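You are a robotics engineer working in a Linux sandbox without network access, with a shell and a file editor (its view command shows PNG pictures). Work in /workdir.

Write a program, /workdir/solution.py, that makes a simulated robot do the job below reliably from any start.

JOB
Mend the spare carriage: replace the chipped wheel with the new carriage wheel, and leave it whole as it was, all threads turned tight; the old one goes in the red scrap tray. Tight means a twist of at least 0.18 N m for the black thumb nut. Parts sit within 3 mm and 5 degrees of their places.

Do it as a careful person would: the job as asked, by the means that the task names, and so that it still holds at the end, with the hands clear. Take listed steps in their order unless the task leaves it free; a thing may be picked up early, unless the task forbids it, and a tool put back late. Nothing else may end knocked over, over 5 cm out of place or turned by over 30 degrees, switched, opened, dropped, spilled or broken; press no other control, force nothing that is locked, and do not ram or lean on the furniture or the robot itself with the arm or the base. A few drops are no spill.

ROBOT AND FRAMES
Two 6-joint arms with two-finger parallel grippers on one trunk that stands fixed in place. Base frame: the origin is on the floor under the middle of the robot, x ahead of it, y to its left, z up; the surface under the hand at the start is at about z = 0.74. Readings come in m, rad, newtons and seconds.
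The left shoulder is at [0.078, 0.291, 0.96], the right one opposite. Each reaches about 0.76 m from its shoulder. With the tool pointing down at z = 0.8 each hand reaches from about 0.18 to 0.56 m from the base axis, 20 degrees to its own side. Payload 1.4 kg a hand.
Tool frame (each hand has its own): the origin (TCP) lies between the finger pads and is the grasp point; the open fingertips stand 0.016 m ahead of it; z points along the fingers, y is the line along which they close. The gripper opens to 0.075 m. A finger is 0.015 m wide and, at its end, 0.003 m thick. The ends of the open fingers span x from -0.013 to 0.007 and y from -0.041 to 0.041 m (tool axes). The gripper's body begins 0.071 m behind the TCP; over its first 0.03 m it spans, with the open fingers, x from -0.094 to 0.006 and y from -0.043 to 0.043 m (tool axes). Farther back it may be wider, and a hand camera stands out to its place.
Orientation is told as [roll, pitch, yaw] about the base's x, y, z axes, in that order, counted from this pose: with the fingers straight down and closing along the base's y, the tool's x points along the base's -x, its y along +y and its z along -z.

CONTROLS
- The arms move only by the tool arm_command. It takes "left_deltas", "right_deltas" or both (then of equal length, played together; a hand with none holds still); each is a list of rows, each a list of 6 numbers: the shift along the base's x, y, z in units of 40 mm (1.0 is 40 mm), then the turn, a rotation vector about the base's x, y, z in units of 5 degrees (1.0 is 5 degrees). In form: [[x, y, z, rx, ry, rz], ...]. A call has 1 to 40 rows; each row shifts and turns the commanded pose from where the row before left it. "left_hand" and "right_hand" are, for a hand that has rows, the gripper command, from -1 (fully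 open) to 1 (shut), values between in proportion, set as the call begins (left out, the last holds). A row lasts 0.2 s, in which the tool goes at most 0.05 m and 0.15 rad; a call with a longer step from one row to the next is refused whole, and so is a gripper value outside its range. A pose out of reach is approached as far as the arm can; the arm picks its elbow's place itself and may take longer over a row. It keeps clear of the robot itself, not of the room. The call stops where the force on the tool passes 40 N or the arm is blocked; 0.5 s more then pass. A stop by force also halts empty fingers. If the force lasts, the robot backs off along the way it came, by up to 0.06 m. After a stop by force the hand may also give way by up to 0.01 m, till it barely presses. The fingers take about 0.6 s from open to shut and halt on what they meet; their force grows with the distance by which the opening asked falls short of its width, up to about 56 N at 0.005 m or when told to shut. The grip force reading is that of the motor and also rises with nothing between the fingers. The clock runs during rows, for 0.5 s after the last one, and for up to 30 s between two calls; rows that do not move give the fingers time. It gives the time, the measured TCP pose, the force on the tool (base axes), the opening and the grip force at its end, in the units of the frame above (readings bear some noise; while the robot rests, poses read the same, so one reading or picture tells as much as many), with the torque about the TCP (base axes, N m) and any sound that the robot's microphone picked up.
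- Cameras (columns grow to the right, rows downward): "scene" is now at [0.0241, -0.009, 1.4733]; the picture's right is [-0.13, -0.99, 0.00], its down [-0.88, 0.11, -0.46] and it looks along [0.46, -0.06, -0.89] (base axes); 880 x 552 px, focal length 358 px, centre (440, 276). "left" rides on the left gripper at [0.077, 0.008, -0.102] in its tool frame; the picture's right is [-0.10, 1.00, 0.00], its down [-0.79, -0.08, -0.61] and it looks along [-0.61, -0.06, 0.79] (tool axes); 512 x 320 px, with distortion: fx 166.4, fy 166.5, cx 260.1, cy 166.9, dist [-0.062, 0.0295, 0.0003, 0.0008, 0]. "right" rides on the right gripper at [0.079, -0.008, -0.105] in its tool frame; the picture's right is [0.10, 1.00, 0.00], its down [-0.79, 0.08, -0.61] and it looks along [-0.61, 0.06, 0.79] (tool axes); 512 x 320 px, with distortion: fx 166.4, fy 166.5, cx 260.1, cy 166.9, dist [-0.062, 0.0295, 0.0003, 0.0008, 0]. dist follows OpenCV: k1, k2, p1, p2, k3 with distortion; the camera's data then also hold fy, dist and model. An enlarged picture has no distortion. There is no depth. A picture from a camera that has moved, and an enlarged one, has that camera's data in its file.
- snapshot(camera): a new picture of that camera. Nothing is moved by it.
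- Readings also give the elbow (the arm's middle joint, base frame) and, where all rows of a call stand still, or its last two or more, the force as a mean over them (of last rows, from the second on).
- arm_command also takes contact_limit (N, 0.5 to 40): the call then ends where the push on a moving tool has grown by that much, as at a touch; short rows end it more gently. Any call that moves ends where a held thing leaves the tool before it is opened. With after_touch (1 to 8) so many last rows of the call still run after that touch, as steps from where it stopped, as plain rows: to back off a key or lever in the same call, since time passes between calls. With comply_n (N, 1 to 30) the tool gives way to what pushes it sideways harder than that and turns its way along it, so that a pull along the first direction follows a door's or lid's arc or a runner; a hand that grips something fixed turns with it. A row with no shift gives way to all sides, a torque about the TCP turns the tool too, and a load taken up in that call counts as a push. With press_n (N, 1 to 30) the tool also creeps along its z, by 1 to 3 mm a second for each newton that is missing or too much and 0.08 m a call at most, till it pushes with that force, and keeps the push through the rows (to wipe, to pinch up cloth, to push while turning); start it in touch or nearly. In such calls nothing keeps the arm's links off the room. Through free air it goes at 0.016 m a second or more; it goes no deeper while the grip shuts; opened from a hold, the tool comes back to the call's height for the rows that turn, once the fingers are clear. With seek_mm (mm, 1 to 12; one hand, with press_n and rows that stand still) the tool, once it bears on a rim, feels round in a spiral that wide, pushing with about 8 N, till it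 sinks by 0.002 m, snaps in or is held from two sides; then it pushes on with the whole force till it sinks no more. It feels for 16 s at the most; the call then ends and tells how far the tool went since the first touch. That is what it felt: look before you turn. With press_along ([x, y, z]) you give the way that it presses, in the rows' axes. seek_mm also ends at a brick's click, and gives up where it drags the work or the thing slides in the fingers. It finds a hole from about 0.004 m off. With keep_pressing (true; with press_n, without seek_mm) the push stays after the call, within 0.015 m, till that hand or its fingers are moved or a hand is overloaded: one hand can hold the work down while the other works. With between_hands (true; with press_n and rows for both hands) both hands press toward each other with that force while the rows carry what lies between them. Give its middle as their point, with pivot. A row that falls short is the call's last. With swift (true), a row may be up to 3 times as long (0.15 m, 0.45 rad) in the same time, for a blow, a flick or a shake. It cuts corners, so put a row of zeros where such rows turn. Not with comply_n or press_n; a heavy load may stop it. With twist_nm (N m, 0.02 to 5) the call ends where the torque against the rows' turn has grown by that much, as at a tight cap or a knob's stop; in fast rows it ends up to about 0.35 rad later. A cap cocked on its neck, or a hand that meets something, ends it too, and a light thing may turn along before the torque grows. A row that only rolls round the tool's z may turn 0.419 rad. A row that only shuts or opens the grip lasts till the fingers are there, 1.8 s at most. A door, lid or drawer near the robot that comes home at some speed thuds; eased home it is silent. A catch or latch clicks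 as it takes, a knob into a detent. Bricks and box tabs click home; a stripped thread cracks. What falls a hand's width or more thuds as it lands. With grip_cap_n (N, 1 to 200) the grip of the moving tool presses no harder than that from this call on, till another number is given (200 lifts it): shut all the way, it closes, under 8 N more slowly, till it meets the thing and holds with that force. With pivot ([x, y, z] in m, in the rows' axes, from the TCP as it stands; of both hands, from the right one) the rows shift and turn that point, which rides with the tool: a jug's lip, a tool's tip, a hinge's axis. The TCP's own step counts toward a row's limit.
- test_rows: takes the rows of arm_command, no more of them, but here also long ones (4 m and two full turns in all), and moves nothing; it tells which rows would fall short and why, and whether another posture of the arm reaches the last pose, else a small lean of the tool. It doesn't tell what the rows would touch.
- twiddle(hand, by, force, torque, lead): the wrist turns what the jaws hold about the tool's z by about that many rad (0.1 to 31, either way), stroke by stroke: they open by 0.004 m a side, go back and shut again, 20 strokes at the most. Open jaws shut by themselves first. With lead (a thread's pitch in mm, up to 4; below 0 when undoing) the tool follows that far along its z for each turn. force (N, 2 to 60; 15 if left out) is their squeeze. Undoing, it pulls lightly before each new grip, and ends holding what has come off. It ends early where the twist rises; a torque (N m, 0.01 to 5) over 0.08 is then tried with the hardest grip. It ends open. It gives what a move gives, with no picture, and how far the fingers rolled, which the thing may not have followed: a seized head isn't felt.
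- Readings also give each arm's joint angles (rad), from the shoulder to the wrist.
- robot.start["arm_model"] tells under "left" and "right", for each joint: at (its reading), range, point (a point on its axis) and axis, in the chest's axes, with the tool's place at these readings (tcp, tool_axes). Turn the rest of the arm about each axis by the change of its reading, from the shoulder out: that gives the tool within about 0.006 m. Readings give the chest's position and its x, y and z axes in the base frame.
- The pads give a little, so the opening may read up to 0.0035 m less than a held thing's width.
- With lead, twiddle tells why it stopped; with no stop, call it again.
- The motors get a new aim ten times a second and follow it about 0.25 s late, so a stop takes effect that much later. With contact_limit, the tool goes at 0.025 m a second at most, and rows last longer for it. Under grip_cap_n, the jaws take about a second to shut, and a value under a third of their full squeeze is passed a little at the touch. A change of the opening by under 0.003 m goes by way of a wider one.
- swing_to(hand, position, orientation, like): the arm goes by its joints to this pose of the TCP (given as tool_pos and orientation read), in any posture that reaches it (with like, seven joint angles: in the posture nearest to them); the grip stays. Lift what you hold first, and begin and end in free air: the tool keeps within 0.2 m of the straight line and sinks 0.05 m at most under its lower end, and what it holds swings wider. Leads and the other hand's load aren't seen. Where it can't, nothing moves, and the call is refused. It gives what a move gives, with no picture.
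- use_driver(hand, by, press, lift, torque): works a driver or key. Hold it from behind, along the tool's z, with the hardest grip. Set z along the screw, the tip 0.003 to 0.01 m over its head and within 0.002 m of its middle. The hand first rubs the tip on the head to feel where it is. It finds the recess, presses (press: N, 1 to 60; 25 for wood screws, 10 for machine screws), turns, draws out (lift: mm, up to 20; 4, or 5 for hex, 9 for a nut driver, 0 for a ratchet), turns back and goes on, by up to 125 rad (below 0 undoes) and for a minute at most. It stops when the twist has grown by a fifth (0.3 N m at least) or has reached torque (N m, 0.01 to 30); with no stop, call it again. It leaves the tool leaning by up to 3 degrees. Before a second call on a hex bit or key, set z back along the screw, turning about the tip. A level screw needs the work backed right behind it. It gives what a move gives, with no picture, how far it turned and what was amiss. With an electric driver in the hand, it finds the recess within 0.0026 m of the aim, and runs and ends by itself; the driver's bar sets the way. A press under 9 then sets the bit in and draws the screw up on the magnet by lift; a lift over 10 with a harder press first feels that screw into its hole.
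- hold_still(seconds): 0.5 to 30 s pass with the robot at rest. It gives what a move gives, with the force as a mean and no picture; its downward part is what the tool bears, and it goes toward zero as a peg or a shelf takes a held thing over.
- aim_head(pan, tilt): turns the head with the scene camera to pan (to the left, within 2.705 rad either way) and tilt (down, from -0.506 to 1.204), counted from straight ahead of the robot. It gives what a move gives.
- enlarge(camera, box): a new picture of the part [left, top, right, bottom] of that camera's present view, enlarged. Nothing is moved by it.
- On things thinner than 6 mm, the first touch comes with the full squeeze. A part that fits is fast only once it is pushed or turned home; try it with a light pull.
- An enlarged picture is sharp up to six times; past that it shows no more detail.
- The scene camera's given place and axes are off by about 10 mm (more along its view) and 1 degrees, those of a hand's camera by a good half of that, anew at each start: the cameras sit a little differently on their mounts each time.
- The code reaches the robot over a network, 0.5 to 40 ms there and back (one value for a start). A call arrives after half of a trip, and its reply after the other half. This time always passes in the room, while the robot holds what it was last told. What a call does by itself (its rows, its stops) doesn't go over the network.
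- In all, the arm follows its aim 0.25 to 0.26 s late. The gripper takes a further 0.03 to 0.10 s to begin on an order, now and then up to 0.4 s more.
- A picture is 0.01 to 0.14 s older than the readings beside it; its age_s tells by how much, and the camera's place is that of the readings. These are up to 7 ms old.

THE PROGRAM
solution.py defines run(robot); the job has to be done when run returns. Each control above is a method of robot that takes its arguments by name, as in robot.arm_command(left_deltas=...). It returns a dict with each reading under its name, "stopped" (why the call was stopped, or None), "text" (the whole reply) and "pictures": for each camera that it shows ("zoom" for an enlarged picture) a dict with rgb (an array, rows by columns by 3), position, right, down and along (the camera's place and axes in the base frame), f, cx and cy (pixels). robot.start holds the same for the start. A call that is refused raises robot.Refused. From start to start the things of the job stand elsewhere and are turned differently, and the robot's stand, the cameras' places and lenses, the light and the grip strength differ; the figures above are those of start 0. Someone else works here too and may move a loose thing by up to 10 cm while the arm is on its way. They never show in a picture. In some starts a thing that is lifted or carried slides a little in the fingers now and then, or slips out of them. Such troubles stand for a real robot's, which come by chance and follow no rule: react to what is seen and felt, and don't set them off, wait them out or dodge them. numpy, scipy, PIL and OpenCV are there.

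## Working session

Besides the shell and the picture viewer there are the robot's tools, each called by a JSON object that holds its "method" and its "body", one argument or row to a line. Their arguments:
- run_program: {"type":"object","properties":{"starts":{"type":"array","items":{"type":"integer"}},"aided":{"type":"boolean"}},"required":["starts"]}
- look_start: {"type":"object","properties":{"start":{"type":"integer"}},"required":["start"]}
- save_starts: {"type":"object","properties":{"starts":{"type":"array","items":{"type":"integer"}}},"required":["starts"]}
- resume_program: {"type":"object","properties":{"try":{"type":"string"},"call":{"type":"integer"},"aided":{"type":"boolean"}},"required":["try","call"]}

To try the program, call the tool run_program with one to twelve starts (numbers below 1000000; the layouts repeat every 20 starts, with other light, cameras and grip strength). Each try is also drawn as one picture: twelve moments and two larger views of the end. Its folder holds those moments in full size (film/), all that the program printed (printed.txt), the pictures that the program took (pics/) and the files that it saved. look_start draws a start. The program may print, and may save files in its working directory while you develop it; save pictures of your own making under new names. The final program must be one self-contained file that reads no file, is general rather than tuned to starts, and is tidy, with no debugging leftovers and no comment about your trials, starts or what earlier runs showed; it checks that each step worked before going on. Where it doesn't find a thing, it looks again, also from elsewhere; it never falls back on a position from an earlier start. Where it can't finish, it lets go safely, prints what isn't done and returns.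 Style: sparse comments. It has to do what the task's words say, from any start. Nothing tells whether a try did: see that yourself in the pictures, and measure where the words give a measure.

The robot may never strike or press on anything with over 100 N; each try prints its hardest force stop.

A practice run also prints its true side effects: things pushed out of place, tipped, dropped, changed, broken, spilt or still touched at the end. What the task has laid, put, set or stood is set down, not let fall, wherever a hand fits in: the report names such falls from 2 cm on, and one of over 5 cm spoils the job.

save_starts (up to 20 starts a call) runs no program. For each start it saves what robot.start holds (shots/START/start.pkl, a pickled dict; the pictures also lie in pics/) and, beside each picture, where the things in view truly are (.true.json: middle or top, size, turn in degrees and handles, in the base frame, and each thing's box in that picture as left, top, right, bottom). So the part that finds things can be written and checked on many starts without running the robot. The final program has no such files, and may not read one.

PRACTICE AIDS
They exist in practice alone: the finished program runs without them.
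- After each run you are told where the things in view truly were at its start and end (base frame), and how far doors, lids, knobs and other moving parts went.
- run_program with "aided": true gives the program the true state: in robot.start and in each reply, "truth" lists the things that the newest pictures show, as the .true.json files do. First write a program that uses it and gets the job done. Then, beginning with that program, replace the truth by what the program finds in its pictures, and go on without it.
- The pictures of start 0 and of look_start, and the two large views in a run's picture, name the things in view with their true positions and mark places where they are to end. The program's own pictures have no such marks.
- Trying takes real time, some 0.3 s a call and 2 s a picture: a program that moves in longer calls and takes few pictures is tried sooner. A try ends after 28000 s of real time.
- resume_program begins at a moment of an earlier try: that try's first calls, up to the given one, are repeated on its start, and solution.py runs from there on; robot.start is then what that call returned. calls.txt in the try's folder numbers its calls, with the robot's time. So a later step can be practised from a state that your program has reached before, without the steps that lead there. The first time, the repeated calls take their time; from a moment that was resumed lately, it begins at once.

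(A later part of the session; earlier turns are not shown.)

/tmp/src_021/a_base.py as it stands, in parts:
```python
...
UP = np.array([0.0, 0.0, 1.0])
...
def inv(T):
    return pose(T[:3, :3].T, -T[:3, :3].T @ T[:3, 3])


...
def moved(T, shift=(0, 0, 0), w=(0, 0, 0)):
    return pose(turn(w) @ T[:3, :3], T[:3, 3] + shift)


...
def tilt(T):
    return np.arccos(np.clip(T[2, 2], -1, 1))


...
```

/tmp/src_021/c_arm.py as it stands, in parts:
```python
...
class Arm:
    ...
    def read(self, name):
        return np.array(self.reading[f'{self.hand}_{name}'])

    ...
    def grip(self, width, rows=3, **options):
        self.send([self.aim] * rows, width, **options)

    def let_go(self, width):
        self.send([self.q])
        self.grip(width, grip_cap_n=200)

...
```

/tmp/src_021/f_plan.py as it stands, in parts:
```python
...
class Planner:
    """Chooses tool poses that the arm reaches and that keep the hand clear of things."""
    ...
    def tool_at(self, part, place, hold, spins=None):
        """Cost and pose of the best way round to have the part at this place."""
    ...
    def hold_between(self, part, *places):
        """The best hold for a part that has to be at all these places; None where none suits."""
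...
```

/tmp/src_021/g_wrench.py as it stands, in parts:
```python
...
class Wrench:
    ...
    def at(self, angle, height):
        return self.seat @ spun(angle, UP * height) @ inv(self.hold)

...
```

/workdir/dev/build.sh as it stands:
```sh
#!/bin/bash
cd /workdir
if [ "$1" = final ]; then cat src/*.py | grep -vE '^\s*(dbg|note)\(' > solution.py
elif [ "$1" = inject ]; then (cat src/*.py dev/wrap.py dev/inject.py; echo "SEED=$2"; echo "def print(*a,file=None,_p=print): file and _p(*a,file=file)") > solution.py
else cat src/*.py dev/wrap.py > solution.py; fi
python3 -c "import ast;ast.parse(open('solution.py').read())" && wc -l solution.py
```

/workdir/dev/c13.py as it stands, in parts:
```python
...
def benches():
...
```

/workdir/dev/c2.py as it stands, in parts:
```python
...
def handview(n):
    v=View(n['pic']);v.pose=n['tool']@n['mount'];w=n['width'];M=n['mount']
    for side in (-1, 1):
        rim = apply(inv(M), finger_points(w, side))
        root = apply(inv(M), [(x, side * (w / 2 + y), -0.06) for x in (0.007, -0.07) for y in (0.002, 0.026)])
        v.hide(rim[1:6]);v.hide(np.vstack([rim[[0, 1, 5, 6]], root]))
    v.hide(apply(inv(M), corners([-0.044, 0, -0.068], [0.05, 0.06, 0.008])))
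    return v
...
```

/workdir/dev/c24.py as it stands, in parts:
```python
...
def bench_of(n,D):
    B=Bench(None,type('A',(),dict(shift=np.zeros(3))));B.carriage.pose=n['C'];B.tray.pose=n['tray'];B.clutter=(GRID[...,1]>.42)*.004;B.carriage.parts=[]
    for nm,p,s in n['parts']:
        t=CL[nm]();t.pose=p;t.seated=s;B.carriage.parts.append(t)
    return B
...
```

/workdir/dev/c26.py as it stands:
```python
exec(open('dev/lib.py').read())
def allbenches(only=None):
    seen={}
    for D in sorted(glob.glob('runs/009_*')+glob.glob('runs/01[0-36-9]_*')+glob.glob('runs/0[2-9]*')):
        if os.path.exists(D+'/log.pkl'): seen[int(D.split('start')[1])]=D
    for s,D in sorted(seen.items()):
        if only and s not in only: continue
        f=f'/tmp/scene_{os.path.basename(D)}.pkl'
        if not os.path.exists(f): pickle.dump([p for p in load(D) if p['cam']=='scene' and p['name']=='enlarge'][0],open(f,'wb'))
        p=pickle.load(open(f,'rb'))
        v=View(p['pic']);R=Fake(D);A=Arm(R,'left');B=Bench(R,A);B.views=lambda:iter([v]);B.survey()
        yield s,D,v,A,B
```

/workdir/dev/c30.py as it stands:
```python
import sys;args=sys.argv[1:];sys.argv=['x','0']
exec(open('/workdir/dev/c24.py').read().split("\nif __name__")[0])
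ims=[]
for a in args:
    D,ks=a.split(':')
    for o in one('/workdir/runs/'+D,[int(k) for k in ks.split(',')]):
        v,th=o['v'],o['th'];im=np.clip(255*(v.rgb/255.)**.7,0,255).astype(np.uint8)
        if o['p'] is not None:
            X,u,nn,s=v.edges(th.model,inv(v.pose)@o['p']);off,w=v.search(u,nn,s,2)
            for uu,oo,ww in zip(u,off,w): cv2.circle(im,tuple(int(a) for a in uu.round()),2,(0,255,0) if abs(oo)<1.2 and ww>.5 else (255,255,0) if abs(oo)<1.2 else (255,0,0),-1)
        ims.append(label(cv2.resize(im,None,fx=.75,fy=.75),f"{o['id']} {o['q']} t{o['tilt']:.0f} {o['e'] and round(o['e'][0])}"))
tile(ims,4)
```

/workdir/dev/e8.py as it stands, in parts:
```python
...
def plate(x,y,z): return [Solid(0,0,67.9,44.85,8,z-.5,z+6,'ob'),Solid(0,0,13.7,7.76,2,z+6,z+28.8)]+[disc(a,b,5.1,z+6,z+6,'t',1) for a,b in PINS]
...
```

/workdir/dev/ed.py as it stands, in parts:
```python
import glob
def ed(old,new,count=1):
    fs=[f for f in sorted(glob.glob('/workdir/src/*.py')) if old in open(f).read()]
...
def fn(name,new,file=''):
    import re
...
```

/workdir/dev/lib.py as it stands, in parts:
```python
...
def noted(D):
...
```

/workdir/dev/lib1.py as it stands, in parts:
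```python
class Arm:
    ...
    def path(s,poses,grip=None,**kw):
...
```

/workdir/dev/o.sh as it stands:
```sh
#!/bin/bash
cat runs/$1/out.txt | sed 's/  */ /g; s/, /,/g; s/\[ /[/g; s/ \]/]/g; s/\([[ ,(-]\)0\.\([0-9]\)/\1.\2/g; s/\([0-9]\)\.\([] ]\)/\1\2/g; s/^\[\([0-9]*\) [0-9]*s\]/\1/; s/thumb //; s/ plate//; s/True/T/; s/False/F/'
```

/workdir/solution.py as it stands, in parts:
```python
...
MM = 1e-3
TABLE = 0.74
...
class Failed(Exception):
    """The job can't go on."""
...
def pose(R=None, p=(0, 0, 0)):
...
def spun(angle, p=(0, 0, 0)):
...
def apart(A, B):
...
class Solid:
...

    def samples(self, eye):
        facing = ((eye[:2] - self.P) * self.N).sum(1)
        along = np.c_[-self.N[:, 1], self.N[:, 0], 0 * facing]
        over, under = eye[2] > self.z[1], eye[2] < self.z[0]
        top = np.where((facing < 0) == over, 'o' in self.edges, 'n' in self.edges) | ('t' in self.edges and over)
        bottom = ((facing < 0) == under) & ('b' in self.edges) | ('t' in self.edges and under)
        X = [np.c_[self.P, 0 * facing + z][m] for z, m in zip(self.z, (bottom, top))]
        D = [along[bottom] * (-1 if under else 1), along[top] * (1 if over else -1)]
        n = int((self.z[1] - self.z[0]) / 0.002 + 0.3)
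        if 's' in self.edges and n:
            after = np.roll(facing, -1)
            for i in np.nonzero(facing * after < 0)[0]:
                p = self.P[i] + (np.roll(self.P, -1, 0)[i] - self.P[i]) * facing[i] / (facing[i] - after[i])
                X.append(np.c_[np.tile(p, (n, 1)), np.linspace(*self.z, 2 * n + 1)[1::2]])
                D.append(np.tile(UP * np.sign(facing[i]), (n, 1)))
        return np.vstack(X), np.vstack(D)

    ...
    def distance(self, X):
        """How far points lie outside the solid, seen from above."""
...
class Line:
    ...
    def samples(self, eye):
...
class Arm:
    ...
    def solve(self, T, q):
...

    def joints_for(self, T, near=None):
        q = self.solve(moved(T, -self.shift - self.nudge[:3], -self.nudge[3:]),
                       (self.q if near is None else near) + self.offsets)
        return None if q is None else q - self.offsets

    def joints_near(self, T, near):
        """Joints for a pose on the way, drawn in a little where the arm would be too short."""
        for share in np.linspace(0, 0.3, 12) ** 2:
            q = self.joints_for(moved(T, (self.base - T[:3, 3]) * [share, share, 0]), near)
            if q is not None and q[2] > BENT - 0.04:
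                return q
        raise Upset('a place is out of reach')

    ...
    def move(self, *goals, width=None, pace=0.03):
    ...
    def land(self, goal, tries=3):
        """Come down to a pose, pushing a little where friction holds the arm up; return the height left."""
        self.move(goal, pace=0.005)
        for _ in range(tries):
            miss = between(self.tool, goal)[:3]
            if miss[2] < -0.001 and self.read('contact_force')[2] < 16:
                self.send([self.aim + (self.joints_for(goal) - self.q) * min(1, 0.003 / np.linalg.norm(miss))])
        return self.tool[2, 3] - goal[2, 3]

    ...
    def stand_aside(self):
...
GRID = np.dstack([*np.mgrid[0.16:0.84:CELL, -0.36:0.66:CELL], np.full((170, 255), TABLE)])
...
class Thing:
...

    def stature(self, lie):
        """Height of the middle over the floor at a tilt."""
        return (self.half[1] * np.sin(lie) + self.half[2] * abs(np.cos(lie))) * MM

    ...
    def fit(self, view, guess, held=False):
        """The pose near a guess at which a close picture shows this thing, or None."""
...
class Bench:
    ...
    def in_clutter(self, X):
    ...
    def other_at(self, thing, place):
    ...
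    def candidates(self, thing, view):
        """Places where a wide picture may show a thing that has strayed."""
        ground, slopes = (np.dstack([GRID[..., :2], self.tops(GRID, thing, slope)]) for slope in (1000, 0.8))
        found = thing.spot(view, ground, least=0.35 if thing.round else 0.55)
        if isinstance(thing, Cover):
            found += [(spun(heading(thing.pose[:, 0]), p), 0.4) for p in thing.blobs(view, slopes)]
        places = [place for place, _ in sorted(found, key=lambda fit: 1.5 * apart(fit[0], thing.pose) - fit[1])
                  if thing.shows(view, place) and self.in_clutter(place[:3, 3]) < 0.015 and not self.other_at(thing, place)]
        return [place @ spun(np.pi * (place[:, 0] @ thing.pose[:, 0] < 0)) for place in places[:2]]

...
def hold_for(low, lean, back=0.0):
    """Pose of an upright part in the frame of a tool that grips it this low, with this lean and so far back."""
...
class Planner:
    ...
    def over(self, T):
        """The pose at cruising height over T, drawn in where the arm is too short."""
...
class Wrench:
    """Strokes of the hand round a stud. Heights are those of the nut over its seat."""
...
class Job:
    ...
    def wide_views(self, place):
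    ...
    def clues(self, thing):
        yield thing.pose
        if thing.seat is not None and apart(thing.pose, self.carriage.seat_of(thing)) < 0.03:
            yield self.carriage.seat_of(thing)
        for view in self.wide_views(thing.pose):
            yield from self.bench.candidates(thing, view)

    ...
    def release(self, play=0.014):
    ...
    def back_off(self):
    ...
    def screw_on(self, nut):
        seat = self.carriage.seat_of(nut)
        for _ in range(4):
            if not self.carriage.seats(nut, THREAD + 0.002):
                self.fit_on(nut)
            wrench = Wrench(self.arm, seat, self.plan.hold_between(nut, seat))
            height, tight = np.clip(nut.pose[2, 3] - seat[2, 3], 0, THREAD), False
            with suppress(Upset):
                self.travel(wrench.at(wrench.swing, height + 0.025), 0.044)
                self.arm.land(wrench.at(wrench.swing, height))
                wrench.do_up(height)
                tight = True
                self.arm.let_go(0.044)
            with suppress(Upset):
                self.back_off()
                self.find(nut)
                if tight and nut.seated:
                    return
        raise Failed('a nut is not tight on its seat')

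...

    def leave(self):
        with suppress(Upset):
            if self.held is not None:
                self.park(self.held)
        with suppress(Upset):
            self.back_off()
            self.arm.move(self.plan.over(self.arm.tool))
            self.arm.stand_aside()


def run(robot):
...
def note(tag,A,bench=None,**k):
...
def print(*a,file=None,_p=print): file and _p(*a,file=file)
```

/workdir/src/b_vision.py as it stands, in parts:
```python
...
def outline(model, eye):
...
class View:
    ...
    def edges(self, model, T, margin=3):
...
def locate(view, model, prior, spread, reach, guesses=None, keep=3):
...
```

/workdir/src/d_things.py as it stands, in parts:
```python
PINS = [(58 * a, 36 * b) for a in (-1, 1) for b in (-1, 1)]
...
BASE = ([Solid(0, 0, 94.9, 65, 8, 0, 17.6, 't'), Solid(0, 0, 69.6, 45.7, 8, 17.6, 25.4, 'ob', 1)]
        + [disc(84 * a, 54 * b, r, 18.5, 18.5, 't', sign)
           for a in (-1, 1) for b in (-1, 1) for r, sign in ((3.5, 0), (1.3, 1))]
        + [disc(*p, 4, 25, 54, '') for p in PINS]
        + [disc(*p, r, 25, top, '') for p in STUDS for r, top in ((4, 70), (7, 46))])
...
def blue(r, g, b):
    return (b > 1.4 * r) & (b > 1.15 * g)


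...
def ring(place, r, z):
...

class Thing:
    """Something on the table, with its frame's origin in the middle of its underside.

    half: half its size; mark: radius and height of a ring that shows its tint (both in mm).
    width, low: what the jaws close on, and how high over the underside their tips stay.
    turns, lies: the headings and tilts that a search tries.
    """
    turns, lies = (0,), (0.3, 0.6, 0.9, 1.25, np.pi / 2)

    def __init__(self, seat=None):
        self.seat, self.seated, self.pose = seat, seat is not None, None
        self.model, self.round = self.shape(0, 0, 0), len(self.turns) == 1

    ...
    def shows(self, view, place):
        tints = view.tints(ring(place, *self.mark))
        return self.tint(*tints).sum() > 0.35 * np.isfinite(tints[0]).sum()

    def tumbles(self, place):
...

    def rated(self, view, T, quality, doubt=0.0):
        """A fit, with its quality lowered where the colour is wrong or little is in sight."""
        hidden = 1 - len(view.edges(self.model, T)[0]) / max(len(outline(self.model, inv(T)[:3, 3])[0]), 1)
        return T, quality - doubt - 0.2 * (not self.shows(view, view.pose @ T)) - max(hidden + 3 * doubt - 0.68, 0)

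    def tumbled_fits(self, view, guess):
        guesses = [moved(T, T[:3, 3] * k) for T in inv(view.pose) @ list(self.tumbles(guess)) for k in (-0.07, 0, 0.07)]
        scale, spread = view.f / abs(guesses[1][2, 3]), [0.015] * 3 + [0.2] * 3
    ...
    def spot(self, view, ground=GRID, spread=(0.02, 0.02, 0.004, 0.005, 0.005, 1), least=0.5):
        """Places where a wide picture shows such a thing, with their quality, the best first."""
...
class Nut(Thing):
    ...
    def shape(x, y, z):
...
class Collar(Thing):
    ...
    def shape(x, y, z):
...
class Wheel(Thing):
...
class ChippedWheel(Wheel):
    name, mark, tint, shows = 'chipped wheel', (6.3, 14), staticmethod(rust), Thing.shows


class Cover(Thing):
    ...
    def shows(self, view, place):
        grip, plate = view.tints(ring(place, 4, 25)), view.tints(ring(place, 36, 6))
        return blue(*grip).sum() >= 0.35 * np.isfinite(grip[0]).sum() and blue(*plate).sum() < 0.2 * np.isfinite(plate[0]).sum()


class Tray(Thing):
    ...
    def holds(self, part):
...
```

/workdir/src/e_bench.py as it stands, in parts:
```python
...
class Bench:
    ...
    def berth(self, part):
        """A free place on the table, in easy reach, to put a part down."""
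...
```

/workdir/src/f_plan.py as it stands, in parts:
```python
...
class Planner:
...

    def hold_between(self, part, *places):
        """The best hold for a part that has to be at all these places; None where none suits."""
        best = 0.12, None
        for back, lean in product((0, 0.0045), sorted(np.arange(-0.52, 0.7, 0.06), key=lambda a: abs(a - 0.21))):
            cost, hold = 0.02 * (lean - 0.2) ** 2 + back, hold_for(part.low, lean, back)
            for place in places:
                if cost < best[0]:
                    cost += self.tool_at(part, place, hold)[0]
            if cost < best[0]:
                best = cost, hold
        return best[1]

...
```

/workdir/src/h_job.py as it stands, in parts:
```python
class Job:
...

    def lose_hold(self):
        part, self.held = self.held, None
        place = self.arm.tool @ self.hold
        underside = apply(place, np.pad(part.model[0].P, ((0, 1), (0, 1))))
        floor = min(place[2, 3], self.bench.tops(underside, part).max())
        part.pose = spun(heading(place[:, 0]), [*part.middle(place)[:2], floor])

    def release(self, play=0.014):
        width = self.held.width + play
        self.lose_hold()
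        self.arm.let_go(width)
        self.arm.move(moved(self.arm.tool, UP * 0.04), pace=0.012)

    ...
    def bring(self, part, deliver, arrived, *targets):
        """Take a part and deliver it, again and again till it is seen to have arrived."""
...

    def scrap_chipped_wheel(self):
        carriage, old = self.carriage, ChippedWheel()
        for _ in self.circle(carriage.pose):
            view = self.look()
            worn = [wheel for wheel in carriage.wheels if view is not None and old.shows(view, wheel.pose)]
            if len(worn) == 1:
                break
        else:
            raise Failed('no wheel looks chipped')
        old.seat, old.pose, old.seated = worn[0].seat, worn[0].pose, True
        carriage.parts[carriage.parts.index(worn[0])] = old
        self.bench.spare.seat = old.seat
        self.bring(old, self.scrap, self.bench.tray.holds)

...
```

```bash
cd /workdir && sed -i "s|t=CL\[nm\]();t.pose=p;t.seated=s;|t=CL[nm]();t.pose=p;t.seated=s;t.seat=(lambda c:min([(*a,z) for a in STUDS for z in (53,62)]+[(0,0,47)]+[(*a,32) for a in PINS],key=lambda q:np.linalg.norm(q-c)))(apply(inv(n['C']),p[:3,3])*1000);|" dev/c24.py; export OMP_NUM_THREADS=1; time timeout 570 python3 dev/c24.py '022' 2>&1 | tail -14
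```

```text
thumb nut 0 99 [0.58 0.62 0.74 0.86]
thumb nut 1 11 [0.66 0.68 0.76 0.8 ]
collar 0 80 [0.83 0.85 0.88 0.95]
collar 1 12 [0.88 0.88 0.89 0.94]
cover plate 0 45 [0.63 0.69 0.84 0.92]
cover plate 1 7 [0.58 0.59 0.63 0.87]
scrap tray 0 13 [0.84 0.85 0.88 0.92]
new wheel 0 21 [0.87 0.88 0.93 1.  ]
new wheel 1 6 [0.83 0.83 0.84 0.93]
chipped wheel 0 23 [0.61 0.66 0.78 0.86]
MISSED 022_57:132 thu .95>.0 g22 t0 | 022_57:134 thu .97>.0 g22 t0 | 022_57:136 thu .88>.0 g22 t0 | 022_57:138 thu .94>.0 g22 t0
FALSE 022_35:140 col .97>.97 g999 e999 t0/0 | 022_35:176 cov .73>.73 g999 e999 t32/0 | 022_35:177 cov .86>.86 g999 e999 t32/0 | 022_35:179 cov .95>.95 g999 e999 t33/0 | 022_35:190 cov .87>.87 g999 e999 t0/0 | 022_35:231 cov .81>.81 g999 e999 t0/0 | 022_35:266 cov .77>.74 g999 e999 t12/0 | 022_35:356 col .98>.98 g999 e999 t0/0 | 022_52:364 thu .74>.72 g200 e200 t57/0 | 022_52:375 thu .56>.58 g193 e189 t37/0 | 022_52:385 thu .67>.7 g216 e216 t24/0 | 022_52:396 thu .61>.64 g216 e187 t57/0 | 022_52:427 thu .6>.58 g210 e192 t58/0 | 022_52:429 thu .75>.77 g199 e200 t59/0 | 022_52:432 thu .57>.6 g199 e197 t50/0 | 022_52:433 thu .71>.7 g197 e197 t50/0 | 022_52:467 thu .64>.58 g188 e184 t64/0 | 022_52:470 thu .56>.61 g185 e186 t57/0 | 022_52:475 thu .69>.59 g185 e190 t64/0 | 022_52:485 thu .85>.64 g214 e214 t24/0 | 022_52:490 thu .74>.76 g186 e187 t59/0 | 022_52:501 thu .69>.69 g186 e179 t59/0 | 022_57:254 chi .62>.62 g242 e240 t51/90 | 022_57:258 chi .63>.6 g242 e239 t59/90 | 022_57:274 chi .59>.59 g193 e226 t61/90 | 022_57:275 chi .77>.77 g226 e226 t61/90
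real	7m7.616s
user	11m38.799s
sys	0m2.238s
```

```bash
cd /workdir && python3 dev/c30.py 022_start52:364,385,429,490 022_start57:132,254,274,275;  bash dev/o.sh 022_start57 | sed -n '/^128/,/^145/p' | cut -c1-100
```

```text
128 UPSET INJECT nut 0 [-178.7 59.5 139.4]
128 UPSET injected
132 fit nut .95 [12.8 8.5 -16.2 -.1 -1.4 -.6] T
134 fit nut .97 [13.1 9 -16.9 -.5 -.8 .1] T
136 fit nut .88 [12.4 7.8 -17.7 .2 -.5 -0] T
138 fit nut .94 [11.8 7.8 -15.9 .8 -1.2 .2] T
142 look .94 [2 -.2 1.1 -0 -1.2 2.9]
143 fit nut -.52 [-0 0 -0 -0 0 0] F
145 look .94 [-1.6 -2.8 0 -.1 -1.1 -5.1]
```

View /workdir/dev/t.png

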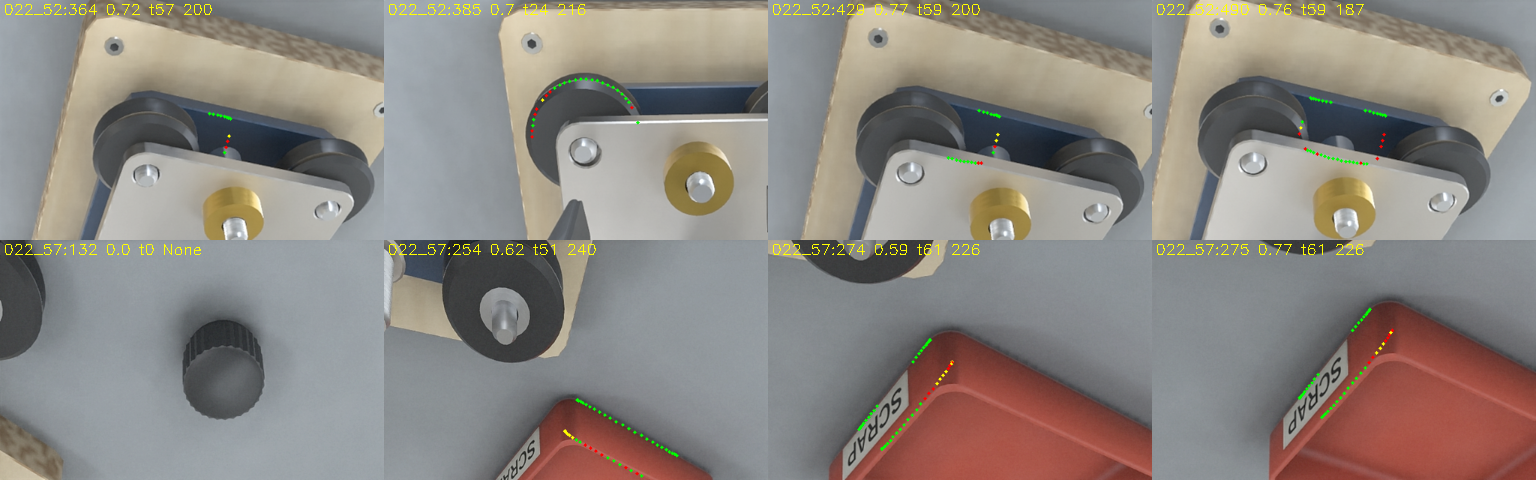

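```bash
cd /workdir && bash dev/o.sh 022_start57 | sed -n '/^145/,/STEP/p' | grep -v look | cut -c1-100; python3 dev/tr.py 022_start57 128 130 nut | tail -2 | cut -c1-300
```

```text
146 fit nut .37 [-4.4 -5.3 14.8 805.3 -809.5 -47.9] T
149 fit nut -.52 [0 0 -0 0 -0 -0] F
152 fit nut .46 [-16.3 6.2 33.9 -293.7 -499.4 -1.1] T
155 fit nut .26 [-11.9 -.3 20.8 338.6 1972.4 16.6] T
158 fit nut .27 [-10.4 6.3 30.3 654.9 -662 -60.4] T
162 fit nut .77 [4.1 10.4 13.9 1548 -291.7 -290.9] T
162 at nut F [300.8 194.1 752.5] err [-.7 .3 -.4] tilt 90
164 fit nut .86 [-.5 .5 -.3 -.9 .3 -0] T
164 at nut F [300.2 194.5 752.3] err [-1.3 .8 -.7] tilt 90
167 landed [-.7 .5 -1.1] [.3 -.8 .7]
168 gripped .027
172 down [-.4 -.6 1.8] [-.4 .4 2.7]
176 fit nut 1.0 [.5 .4 2.2 0 0 -0] T
176 at nut F [380 271.7 742.2] err [-3.1 2.3 2.5] tilt 0
176 STEP take a collar off
128 r2 -171 77 8 t0 y-44 F 1 0 0 w0; 129 r1 -171 77 8 t0 y-44 F 0 0 0 w0; 130 r3 -171 77 8 t0 y-44 F 0 0 0 w14; 
```

```bash
cd /workdir && cat > dev/t2.py <<'E'
exec(open('dev/ed.py').read())
fn('rated','''    def rated(self, view, T, quality, doubt=0.0):
        """A fit, with its quality lowered where the colour is wrong or little is in sight."""
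        place = view.pose @ T
        in_sight = len(view.edges(self.model, T)[0]) / max(len(outline(self.model, inv(T)[:3, 3])[0]), 1)
        wanted = 0.32 if tilt(place) < 0.25 and not doubt else 0.72
        return T, quality - doubt - 0.2 * (not self.shows(view, place)) - max(wanted - in_sight, 0)
''')
ed("""    name, mark, tint, shows = 'chipped wheel', (6.3, 14), staticmethod(rust), Thing.shows
""","""    name, mark, tint = 'chipped wheel', (6.3, 14), staticmethod(rust)

    def shows(self, view, place):
        return share(view, rust, ring(place, *self.mark)) > 0.35 > share(view, rust, ring(place, 13, 14))
""")
ed("""        tints = view.tints(ring(place, *self.mark))
        return self.tint(*tints).sum() > 0.35 * np.isfinite(tints[0]).sum()
""","""        return share(view, self.tint, ring(place, *self.mark)) > 0.35
""")
ed("""        grip, plate = view.tints(ring(place, 4, 25)), view.tints(ring(place, 36, 6))
        return blue(*grip).sum() >= 0.35 * np.isfinite(grip[0]).sum() and blue(*plate).sum() < 0.2 * np.isfinite(plate[0]).sum()
""","""        return share(view, blue, ring(place, 4, 25), unseen=1) > 0.35 and share(view, blue, ring(place, 36, 6)) < 0.2
""")
ed("""class Thing:
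""",'''def share(view, tint, X, unseen=0):
    """The share of the visible points that have a tint."""
    tints = view.tints(X)
    seen = np.isfinite(tints[0])
    return tint(*tints)[seen].mean() if seen.any() else unseen


class Thing:
''')
ed("self.seat, self.seated, self.pose = seat, seat is not None, None","self.seat, self.seated, self.pose, self.fell = seat, seat is not None, None, False")
ed("""    def lose_hold(self):
        part, self.held = self.held, None
""","""    def lose_hold(self, fell):
        part, self.held = self.held, None
        part.fell = fell
""")
ed("""        self.lose_hold()
        self.arm.let_go(width)""","""        self.lose_hold(fell=False)
        self.arm.let_go(width)""")
ed("            self.lose_hold()\n","            self.lose_hold(fell=True)\n")
ed("self.bring(old, self.scrap, self.bench.tray.holds)","self.bring(old, self.scrap, self.is_scrapped)")
ed("""    def scrap_chipped_wheel(self):
""",'''    def is_scrapped(self, part):
        """Whether the part may stay in the tray: one that fell in is set down anew, where the hand gets at it."""
        fell, part.fell = part.fell, False
        return self.bench.tray.holds(part) and not (fell and self.plan.hold_between(part, part.pose, most=0.025) is not None)

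    def scrap_chipped_wheel(self):
''')
ed("def hold_between(self, part, *places):","def hold_between(self, part, *places, most=0.12):")
ed("best = 0.12, None","best = most, None")
E
python3 dev/t2.py; cat src/a_base.py; cat > dev/t1.py <<'E'
exec(open('dev/c13.py').read().split("if __name__")[0])
o=[]
for s,D,v,A,B in benches():
    P=Planner(A,B);c=B.carriage
    for part in c.nuts+c.collars+[c.cover]: part.pose=B.berth(part);part.seated=False
    w=c.wheels[0];w.pose=moved(B.tray.pose,UP*.004);h=P.hold_between(w,w.pose)
    o.append(f"{s}:{'-' if h is None else round(P.tool_at(w,w.pose,h)[0]*1000)}/{'' if h is None else round(np.arctan2(-h[0,2],-h[2,2]),1)}")
print(*o)
E
python3 dev/t1.py
```

```text
"""Mend the spare carriage: take it apart, swap the chipped wheel, and build it up again."""
from contextlib import suppress
from copy import copy
from itertools import product

import cv2
import numpy as np
from scipy.optimize import least_squares
from scipy.spatial.transform import Rotation

MM = 1e-3
TABLE = 0.74
UP = np.array([0.0, 0.0, 1.0])
FINGERS_DOWN = np.diag([-1.0, 1.0, -1.0])


class Failed(Exception):
    """The job can't go on."""


class Upset(Exception):
    """A step went wrong and can be tried again."""


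def pose(R=None, p=(0, 0, 0)):
    T = np.eye(4)
    T[:3, 3] = p
    if R is not None:
        T[:3, :3] = R
    return T


def inv(T):
    return pose(T[:3, :3].T, -T[:3, :3].T @ T[:3, 3])


def apply(T, X):
    return np.asarray(X) @ T[:3, :3].T + T[:3, 3]


def turn(w):
    return Rotation.from_rotvec(w).as_matrix()


def rotvec(R):
    return Rotation.from_matrix(R).as_rotvec()


def step(v):
    return pose(turn(v[3:]), v[:3])


def between(A, B):
    """Shift and turn that lead from pose A to pose B, in their common axes."""
    return np.r_[B[:3, 3] - A[:3, 3], rotvec(B[:3, :3] @ A[:3, :3].T)]


def moved(T, shift=(0, 0, 0), w=(0, 0, 0)):
    return pose(turn(w) @ T[:3, :3], T[:3, 3] + shift)


def heading(v):
    return np.arctan2(v[1], v[0])


def tilt(T):
    return np.arccos(np.clip(T[2, 2], -1, 1))


def spun(angle, p=(0, 0, 0)):
    return pose(turn(UP * angle), p)


def apart(A, B):
    return np.linalg.norm(A[:2, 3] - B[:2, 3])


def attitude(yaw, lean):
    return Rotation.from_euler('yz', [-lean, yaw]).as_matrix() @ FINGERS_DOWN


0:-/ 1:-/ 2:0/0.4 3:14/0.7 4:1/0.6 5:-/ 6:-/ 7:-/ 8:-/ 9:0/0.6 10:55/0.7 11:-/ 12:-/ 13:-/ 14:-/ 15:0/0.3 16:-/ 17:-/ 18:-/ 19:-/
```

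```bash
cd /workdir && bash dev/build.sh final && cat > dev/lint.py <<'E'
import ast,re,collections
s=open('/workdir/solution.py').read();t=ast.parse(s)
words=collections.Counter(re.findall(r'[A-Za-z_]\w*',s))
for n in ast.walk(t):
    if isinstance(n,(ast.FunctionDef,ast.ClassDef)) and n.name!='run' and not n.name.startswith('__'):
        uses=sum(1 for m in ast.walk(t) if isinstance(m,ast.Name) and m.id==n.name or isinstance(m,ast.Attribute) and m.attr==n.name)
        if not uses: print('unused',n.name)
    if isinstance(n,ast.FunctionDef):
        loads={m.id for m in ast.walk(n) if isinstance(m,ast.Name) and isinstance(m.ctx,ast.Load)}
        st={m.id for m in ast.walk(n) if isinstance(m,ast.Name) and isinstance(m.ctx,ast.Store)}|{a.arg for a in n.args.args}
        if st-loads-{'_','self'}: print(n.name,st-loads-{'_','self'})
A=lambda c:{m.attr for m in ast.walk(t) if isinstance(m,ast.Attribute) and isinstance(m.ctx,c)}
print('attrs',A(ast.Store)-A(ast.Load))
print('once',[m.id for n in t.body if isinstance(n,ast.Assign) for m in ast.walk(n.targets[0]) if isinstance(m,ast.Name) and words[m.id]<2])
for i,l in enumerate(s.split('\n')):
    if len(l)>120 or 'dbg' in l or 'note(' in l: print(i+1,l)
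E
python3 dev/lint.py
```

```text
1482 solution.py
samples {'eye'}
attrs set()
once []
164         return self.centre + (e / (e @ e) + spokes * np.sqrt(abs(1 - 1 / (e @ e)))) * self.scale, np.cross(e, spokes) * self.scale
810         return apart(seat, part.pose) < 0.003 and -0.003 < part.pose[2, 3] - seat[2, 3] < rise and tilt(part.pose) < 0.07
848         raise Failed('the ' + next(t.name for t in (carriage, self.spare, self.tray) if t.pose is None) + ' was not found')
889         return any(part is not thing and part.shape is thing.shape and apart(part.pose, place) < 1.3 * MM * thing.half[0]
914                   if thing.shows(view, place) and self.in_clutter(place[:3, 3]) < 0.015 and not self.other_at(thing, place)]
928                     top = np.maximum(top, place[2, 3] + solid.z[1] - slope * np.maximum(solid.distance(local) - 0.002, 0))
946         cost = (20 * lack + 3 * np.maximum(overhang - 0.015, 0) + 3 * np.maximum(stretch - 0.06, 0) + 3 * np.maximum(0.37 - GRID[..., 0], 0)
947                 + 0.5 * np.linalg.norm(GRID - carriage.pose[:3, 3], axis=-1) + 0.5 * np.abs(GRID[..., 1] - self.arm.base[1]))
1023             ways.append((cost - 0.015 * lie * lean, grasp, hold_for(part.stature(lie - lean - 0.62) - 0.006, -0.62 * side)))
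1223             guesses = [moved(prior @ spun(0.06 * a), prior[:3, 3] * 0.04 * k) for a in range(-2, 3) for k in range(-2, 3)]
1411         self.bring(part, self.park, lambda p: p.pose[2, 3] < TABLE + 0.007 and tilt(p.pose) < 0.15, self.bench.berth(part))
1440         return self.bench.tray.holds(part) and not (fell and self.plan.hold_between(part, part.pose, most=0.025) is not None)
```

```bash
cd /workdir && cat > dev/t2.py <<'E'
exec(open('dev/ed.py').read())
ed("""        return self.centre + (e / (e @ e) + spokes * np.sqrt(abs(1 - 1 / (e @ e)))) * self.scale, np.cross(e, spokes) * self.scale
""","""        rim = e / (e @ e) + spokes * np.sqrt(abs(1 - 1 / (e @ e)))
        return self.centre + rim * self.scale, np.cross(e, spokes) * self.scale
""")
ed("""        return apart(seat, part.pose) < 0.003 and -0.003 < part.pose[2, 3] - seat[2, 3] < rise and tilt(part.pose) < 0.07
""","""        height = part.pose[2, 3] - seat[2, 3]
        return apart(seat, part.pose) < 0.003 and -0.003 < height < rise and tilt(part.pose) < 0.07
""")
ed("""        raise Failed('the ' + next(t.name for t in (carriage, self.spare, self.tray) if t.pose is None) + ' was not found')
""","""        missing = next(thing for thing in (carriage, self.spare, self.tray) if thing.pose is None)
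        raise Failed(f'the {missing.name} was not found')
""")
ed("""        return any(part is not thing and part.shape is thing.shape and apart(part.pose, place) < 1.3 * MM * thing.half[0]
                   for part in self.carriage.parts)
""","""        twins = [part for part in self.carriage.parts if part is not thing and part.shape is thing.shape]
        return any(apart(twin.pose, place) < 1.3 * MM * thing.half[0] for twin in twins)
""")
ed("""        places = [place for place, _ in sorted(found, key=lambda fit: 1.5 * apart(fit[0], thing.pose) - fit[1])
                  if thing.shows(view, place) and self.in_clutter(place[:3, 3]) < 0.015 and not self.other_at(thing, place)]
""","""        found.sort(key=lambda fit: 1.5 * apart(fit[0], thing.pose) - fit[1])
        places = [place for place, _ in found if thing.shows(view, place)
                  and self.in_clutter(place[:3, 3]) < 0.015 and not self.other_at(thing, place)]
""")
ed("""                    top = np.maximum(top, place[2, 3] + solid.z[1] - slope * np.maximum(solid.distance(local) - 0.002, 0))
""","""                    outside = np.maximum(solid.distance(local) - 0.002, 0)
                    top = np.maximum(top, place[2, 3] + solid.z[1] - slope * outside)
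""")
ed("""        cost = (20 * lack + 3 * np.maximum(overhang - 0.015, 0) + 3 * np.maximum(stretch - 0.06, 0) + 3 * np.maximum(0.37 - GRID[..., 0], 0)
                + 0.5 * np.linalg.norm(GRID - carriage.pose[:3, 3], axis=-1) + 0.5 * np.abs(GRID[..., 1] - self.arm.base[1]))
""","""        awkward = np.maximum([overhang - 0.015, stretch - 0.06, 0.37 - GRID[..., 0]], 0).sum(0)
        remote = np.linalg.norm(GRID - carriage.pose[:3, 3], axis=-1) + np.abs(GRID[..., 1] - self.arm.base[1])
        cost = 20 * lack + 3 * awkward + 0.5 * remote
""")
ed("""            ways.append((cost - 0.015 * lie * lean, grasp, hold_for(part.stature(lie - lean - 0.62) - 0.006, -0.62 * side)))
""","""            hold = hold_for(part.stature(lie - lean - 0.62) - 0.006, -0.62 * side)
            ways.append((cost - 0.015 * lie * lean, grasp, hold))
""")
ed("""            guesses = [moved(prior @ spun(0.06 * a), prior[:3, 3] * 0.04 * k) for a in range(-2, 3) for k in range(-2, 3)]
""","""            guesses = [moved(prior @ spun(0.06 * a), prior[:3, 3] * 0.04 * k)
                       for a in range(-2, 3) for k in range(-2, 3)]
""")
ed("""        self.bring(part, self.park, lambda p: p.pose[2, 3] < TABLE + 0.007 and tilt(p.pose) < 0.15, self.bench.berth(part))
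""","""        self.bring(part, self.park, Thing.stands_on_table, self.bench.berth(part))
""")
ed("""    def stature(self, lie):
""","""    def stands_on_table(self):
        return self.pose[2, 3] < TABLE + 0.007 and tilt(self.pose) < 0.15

    def stature(self, lie):
""")
ed("""        fell, part.fell = part.fell, False
        return self.bench.tray.holds(part) and not (fell and self.plan.hold_between(part, part.pose, most=0.025) is not None)
""","""        anew = part.fell and self.plan.hold_between(part, part.pose, most=0.025) is not None
        part.fell = False
        return self.bench.tray.holds(part) and not anew
""")
ed("(self.joints_for(goal) - self.q) * min(1, 0.003 / np.linalg.norm(miss))])","(self.joints_near(goal, self.q) - self.q) * push])")
ed("""self.read('contact_force')[2] < 16:
""","""self.read('contact_force')[2] < 16:
                push = min(1, 0.003 / np.linalg.norm(miss))
""")
ed("""    def joints_for(self, T, near=None):
        q = self.solve(moved(T, -self.shift - self.nudge[:3], -self.nudge[3:]),
                       (self.q if near is None else near) + self.offsets)
""","""    def joints_for(self, T, near):
        q = self.solve(moved(T, -self.shift - self.nudge[:3], -self.nudge[3:]), near + self.offsets)
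""")
ed("""        for share in np.linspace(0, 0.3, 12) ** 2:
            q = self.joints_for(moved(T, (self.base - T[:3, 3]) * [share, share, 0]), near)
""","""        for k in np.linspace(0, 0.3, 12) ** 2:
            q = self.joints_for(moved(T, (self.base - T[:3, 3]) * [k, k, 0]), near)
""")
ed("""            wrench = Wrench(self.arm, seat, self.plan.hold_between(nut, seat))
""","""            hold = self.plan.hold_between(nut, seat)
            if hold is None:
                raise Failed('the hand does not get at a nut')
            wrench = Wrench(self.arm, seat, hold)
""")
fn('leave','''    def leave(self):
        for put_down in (self.park, self.park, lambda part: self.release()):
            with suppress(Upset):
                if self.held is not None:
                    put_down(self.held)
        with suppress(Upset):
            self.back_off()
            self.arm.move(self.plan.over(self.arm.tool))
            self.arm.stand_aside()
''')
ed("""        for view in self.wide_views(thing.pose):""","""        for view in self.wide_views(thing.pose):""")
ed("""    def samples(self, eye):
        return self.X, self.D""","""    def samples(self, _):
        return self.X, self.D""")
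E
python3 dev/t2.py; bash dev/build.sh final; python3 dev/lint.py; grep -n "joints_for(" solution.py | cut -c1-110; tail -42 solution.py; grep -n '#' solution.py
```

```text
1498 solution.py
attrs set()
once []
423:    def joints_for(self, T, near):
430:            q = self.joints_for(moved(T, (self.base - T[:3, 3]) * [k, k, 0]), near)
443:        q = self.joints_for(T, self.zero)
    def scrap_chipped_wheel(self):
        carriage, old = self.carriage, ChippedWheel()
        for _ in self.circle(carriage.pose):
            view = self.look()
            worn = [wheel for wheel in carriage.wheels if view is not None and old.shows(view, wheel.pose)]
            if len(worn) == 1:
                break
        else:
            raise Failed('no wheel looks chipped')
        old.seat, old.pose, old.seated = worn[0].seat, worn[0].pose, True
        carriage.parts[carriage.parts.index(worn[0])] = old
        self.bench.spare.seat = old.seat
        self.bring(old, self.scrap, self.is_scrapped)

    def leave(self):
        for put_down in (self.park, self.park, lambda part: self.release()):
            with suppress(Upset):
                if self.held is not None:
                    put_down(self.held)
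        with suppress(Upset):
            self.back_off()
            self.arm.move(self.plan.over(self.arm.tool))
            self.arm.stand_aside()


def run(robot):
    job = Job(robot)
    carriage = job.carriage
    steps = [('find the things', job.prepare)]
    steps += [(f'take a {p.name} off', job.take_off, p) for p in (*carriage.nuts, *carriage.collars, carriage.cover)]
    steps += [('put the chipped wheel in the tray', job.scrap_chipped_wheel)]
    steps += [(f'fit a {p.name}', job.fit_on, p) for p in (job.bench.spare, carriage.cover, *carriage.collars[::-1])]
    steps += [('screw a thumb nut tight', job.screw_on, p) for p in carriage.nuts[::-1]]
    while steps:
        _, action, *parts = steps[0]
        try:
            action(*parts)
        except (Failed, Upset, robot.Refused) as trouble:
            print(f'Stopped: {trouble}. Not done: ' + '; '.join(name for name, *_ in steps) + '.')
            break
        steps.pop(0)
    job.leave()
354:BENT = 0.72  # with the elbow straighter than this, the hand strays from its readings
```

```bash
cd /workdir && cat > dev/c31.py <<'E'
exec(open('/workdir/dev/c3.py').read().split("\nif __name__")[0])
import collections
S=collections.defaultdict(list);seen={}
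for D in sorted(glob.glob('runs/01[367]_*')+glob.glob('runs/02*')):
    if os.path.exists(D+'/notes.pkl'): seen[int(D.split('start')[1])]=D
for s,D in seen.items():
    N={n['n']:n for n in noted(D)};L=open(D+'/out.txt').read().split('\n')
    def look_after(key):
        i=[i for i,l in enumerate(L) if key in l]
        if not i: return
        k=[int(l.split()[0][1:]) for l in L[i[0]:] if '  look ' in l]
        return N.get(k[0]) if k else None
    def add(name,v,X,tint):
        r,g,b=np.nanmedian(v.tints(X),1);S[name].append((r/g,r/b,g/b,r+g+b,share(v,tint,X),s))
    n=look_after('STEP put the chipped')
    if n:
        v=handview(n);C=n['C'];at=lambda *p:C@pose(p=np.array(p)*MM)
        T,q=locate(v,BASE+sum((Wheel.shape(*p,32) for p in PINS),[]),inv(v.pose)@C,[.002]*3+[.005]*3,15);v.pose=C@inv(T)
        add('hub',v,ring(at(-58,-36,32),6.3,14),rust);add('tyre',v,ring(at(-58,-36,32),13,14),rust);add('goodhub',v,ring(at(-58,36,32),6.3,14),rust)
    n=look_after('STEP take a thumb')
    if n:
        v=handview(n);C=n['C'];at=lambda *p:C@pose(p=np.array(p)*MM)
        add('grip',v,ring(at(0,0,47),4,25),blue);add('plate',v,ring(at(0,0,47),36,6),blue);add('nut',v,ring(at(-50,0,62),10,12),dark)
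np.set_printoptions(precision=2,suppress=True)
for k,a in S.items():
    a=np.array(a);print(k,len(a),'min',np.nanmin(a,0)[:5],'med',np.nanmedian(a,0)[:5],'max',np.nanmax(a,0)[:5])
print(np.sort(np.array(S['hub'])[:,0]/np.array(S['tyre'])[:,0])[[0,1,2,-1]])
E
python3 dev/c31.py 2>&1 | tail -8
```

```text
hub 45 min [1.45 2.42 1.65 1.03 0.73] med [1.61 2.98 1.84 1.44 0.77] max [1.75 3.46 2.02 1.75 0.84]
tyre 45 min [1.   1.16 1.15 3.12 0.  ] med [1.11 1.37 1.23 3.31 0.  ] max [1.22 1.57 1.31 4.37 0.  ]
goodhub 45 min [0.9  0.83 0.91 2.57 0.  ] med [1.   0.97 0.98 3.22 0.  ] max [1.1  1.12 1.03 3.99 0.  ]
grip 45 min [0.67 0.47 0.68 1.84 0.32] med [0.75 0.55 0.72 2.06 1.  ] max [0.9  0.73 0.82 2.98 1.  ]
plate 45 min [0.97 0.98 0.98 2.18 0.05] med [1.06 1.13 1.06 3.11 0.08] max [1.17 1.3  1.13 3.79 0.13]
nut 45 min [0.87 0.78 0.89 1.04 0.86] med [1.   0.98 0.97 1.22 0.98] max [1.1  1.12 1.05 1.41 1.  ]
[1.4  1.4  1.41 1.57]
```

```bash
cd /workdir && cat > dev/t1.py <<'E'
exec(open('dev/c26.py').read())
import collections
S=collections.defaultdict(list)
for s,D,v,A,B in allbenches():
    C=B.carriage.pose
    wb=np.median(v.img.reshape(-1,3),0);wb/=wb.mean()
    def add(name,X,tint):
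        c=np.nanmedian(v.tints(X),1);r,g,b=c;R,G,Bb=c/wb;S[name].append((r/b,g/b,R/Bb,G/Bb,c.sum(),share(v,tint,X),s))
    add('grip',ring(C,5,75.8),blue);add('table',GRID[B.room>.03],blue);add('tyre',ring(B.spare.pose,13,14),dark);add('tray',ring(B.tray.pose,35,15),red)
    v.pose=inv(B.head_error)@v.pose
    q=B.carriage.spot(v,spread=(0.03, 0.03, 0.015, 0.015, 0.015, 1));v.pose=B.head_error@v.pose
    w=[x[1] for x in B.spare.spot(v) if apart(x[0],C)>.08]
    S['q'].append((q[0][1],w[0],w[1] if len(w)>1 else 0,B.tray.spot(v)[0][1],0,0,s))
np.set_printoptions(precision=2,suppress=True)
for k,a in S.items():
    a=np.array(a);print(k,len(a),'min',np.nanmin(a,0)[:6],'med',np.nanmedian(a,0)[:6],'max',np.nanmax(a,0)[:6],a[a[:,0].argmax(),6])
E
time python3 dev/t1.py 2>&1 | tail
```

```text
grip 54 min [0.41 0.64 0.46 0.68 2.03 0.98] med [0.54 0.72 0.55 0.73 2.19 1.  ] max [0.65 0.79 0.64 0.78 2.85 1.  ] 42.0
table 54 min [0.8  0.89 0.9  0.93 3.06 0.  ] med [0.94 0.96 0.95 0.97 3.19 0.  ] max [1.05 1.02 0.98 0.99 3.87 0.  ] 5.0
tyre 54 min [0.85 0.9  0.83 0.89 1.02 0.57] med [0.95 0.96 0.97 0.98 1.6  0.95] max [1.06 1.03 1.02 1.01 2.32 1.  ] 33.0
tray 54 min [2.47 1.09 2.4  1.07 1.84 1.  ] med [3.05 1.18 3.16 1.21 2.07 1.  ] max [3.88 1.35 3.54 1.27 2.55 1.  ] 5.0
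q 54 min [0.87 0.96 0.   0.97 0.   0.  ] med [0.92 1.   0.53 0.99 0.   0.  ] max [0.96 1.   1.   1.   0.   0.  ] 36.0
real	8m29.768s
user	8m26.949s
sys	0m0.424s
```

```bash
cd /workdir && sed -i 's/return (b > 1.4 \* r) & (b > 1.15 \* g)/return (b > 1.35 * r) \& (b > 1.15 * g)/' src/d_things.py && grep -n "1.35 \* r" src/d_things.py && bash dev/build.sh final && md5sum solution.py && cp -r src /tmp/src_023; cat > dev/t1.py <<'E'
exec(open('dev/c26.py').read())
o=[]
for s,D,v,A,B in allbenches():
    C=B.carriage.pose
    w=[x for x in B.spare.spot(v) if apart(x[0],C)>.08];w2=[x for x in w if apart(x[0],w[0][0])>.02]
    if w2: o.append((round(w2[0][1],2),round(w[0][1],2),s,w2[0][0][:2,3].round(2).tolist()))
print(sorted(o)[::-1][:8])
E
OMP_NUM_THREADS=1 nohup python3 dev/t1.py > /tmp/t1.out 2>&1 &
```

```text
18:    return (b > 1.35 * r) & (b > 1.15 * g)
1498 solution.py
616dddba55779ef37ed720c20f8619a2  solution.py
```

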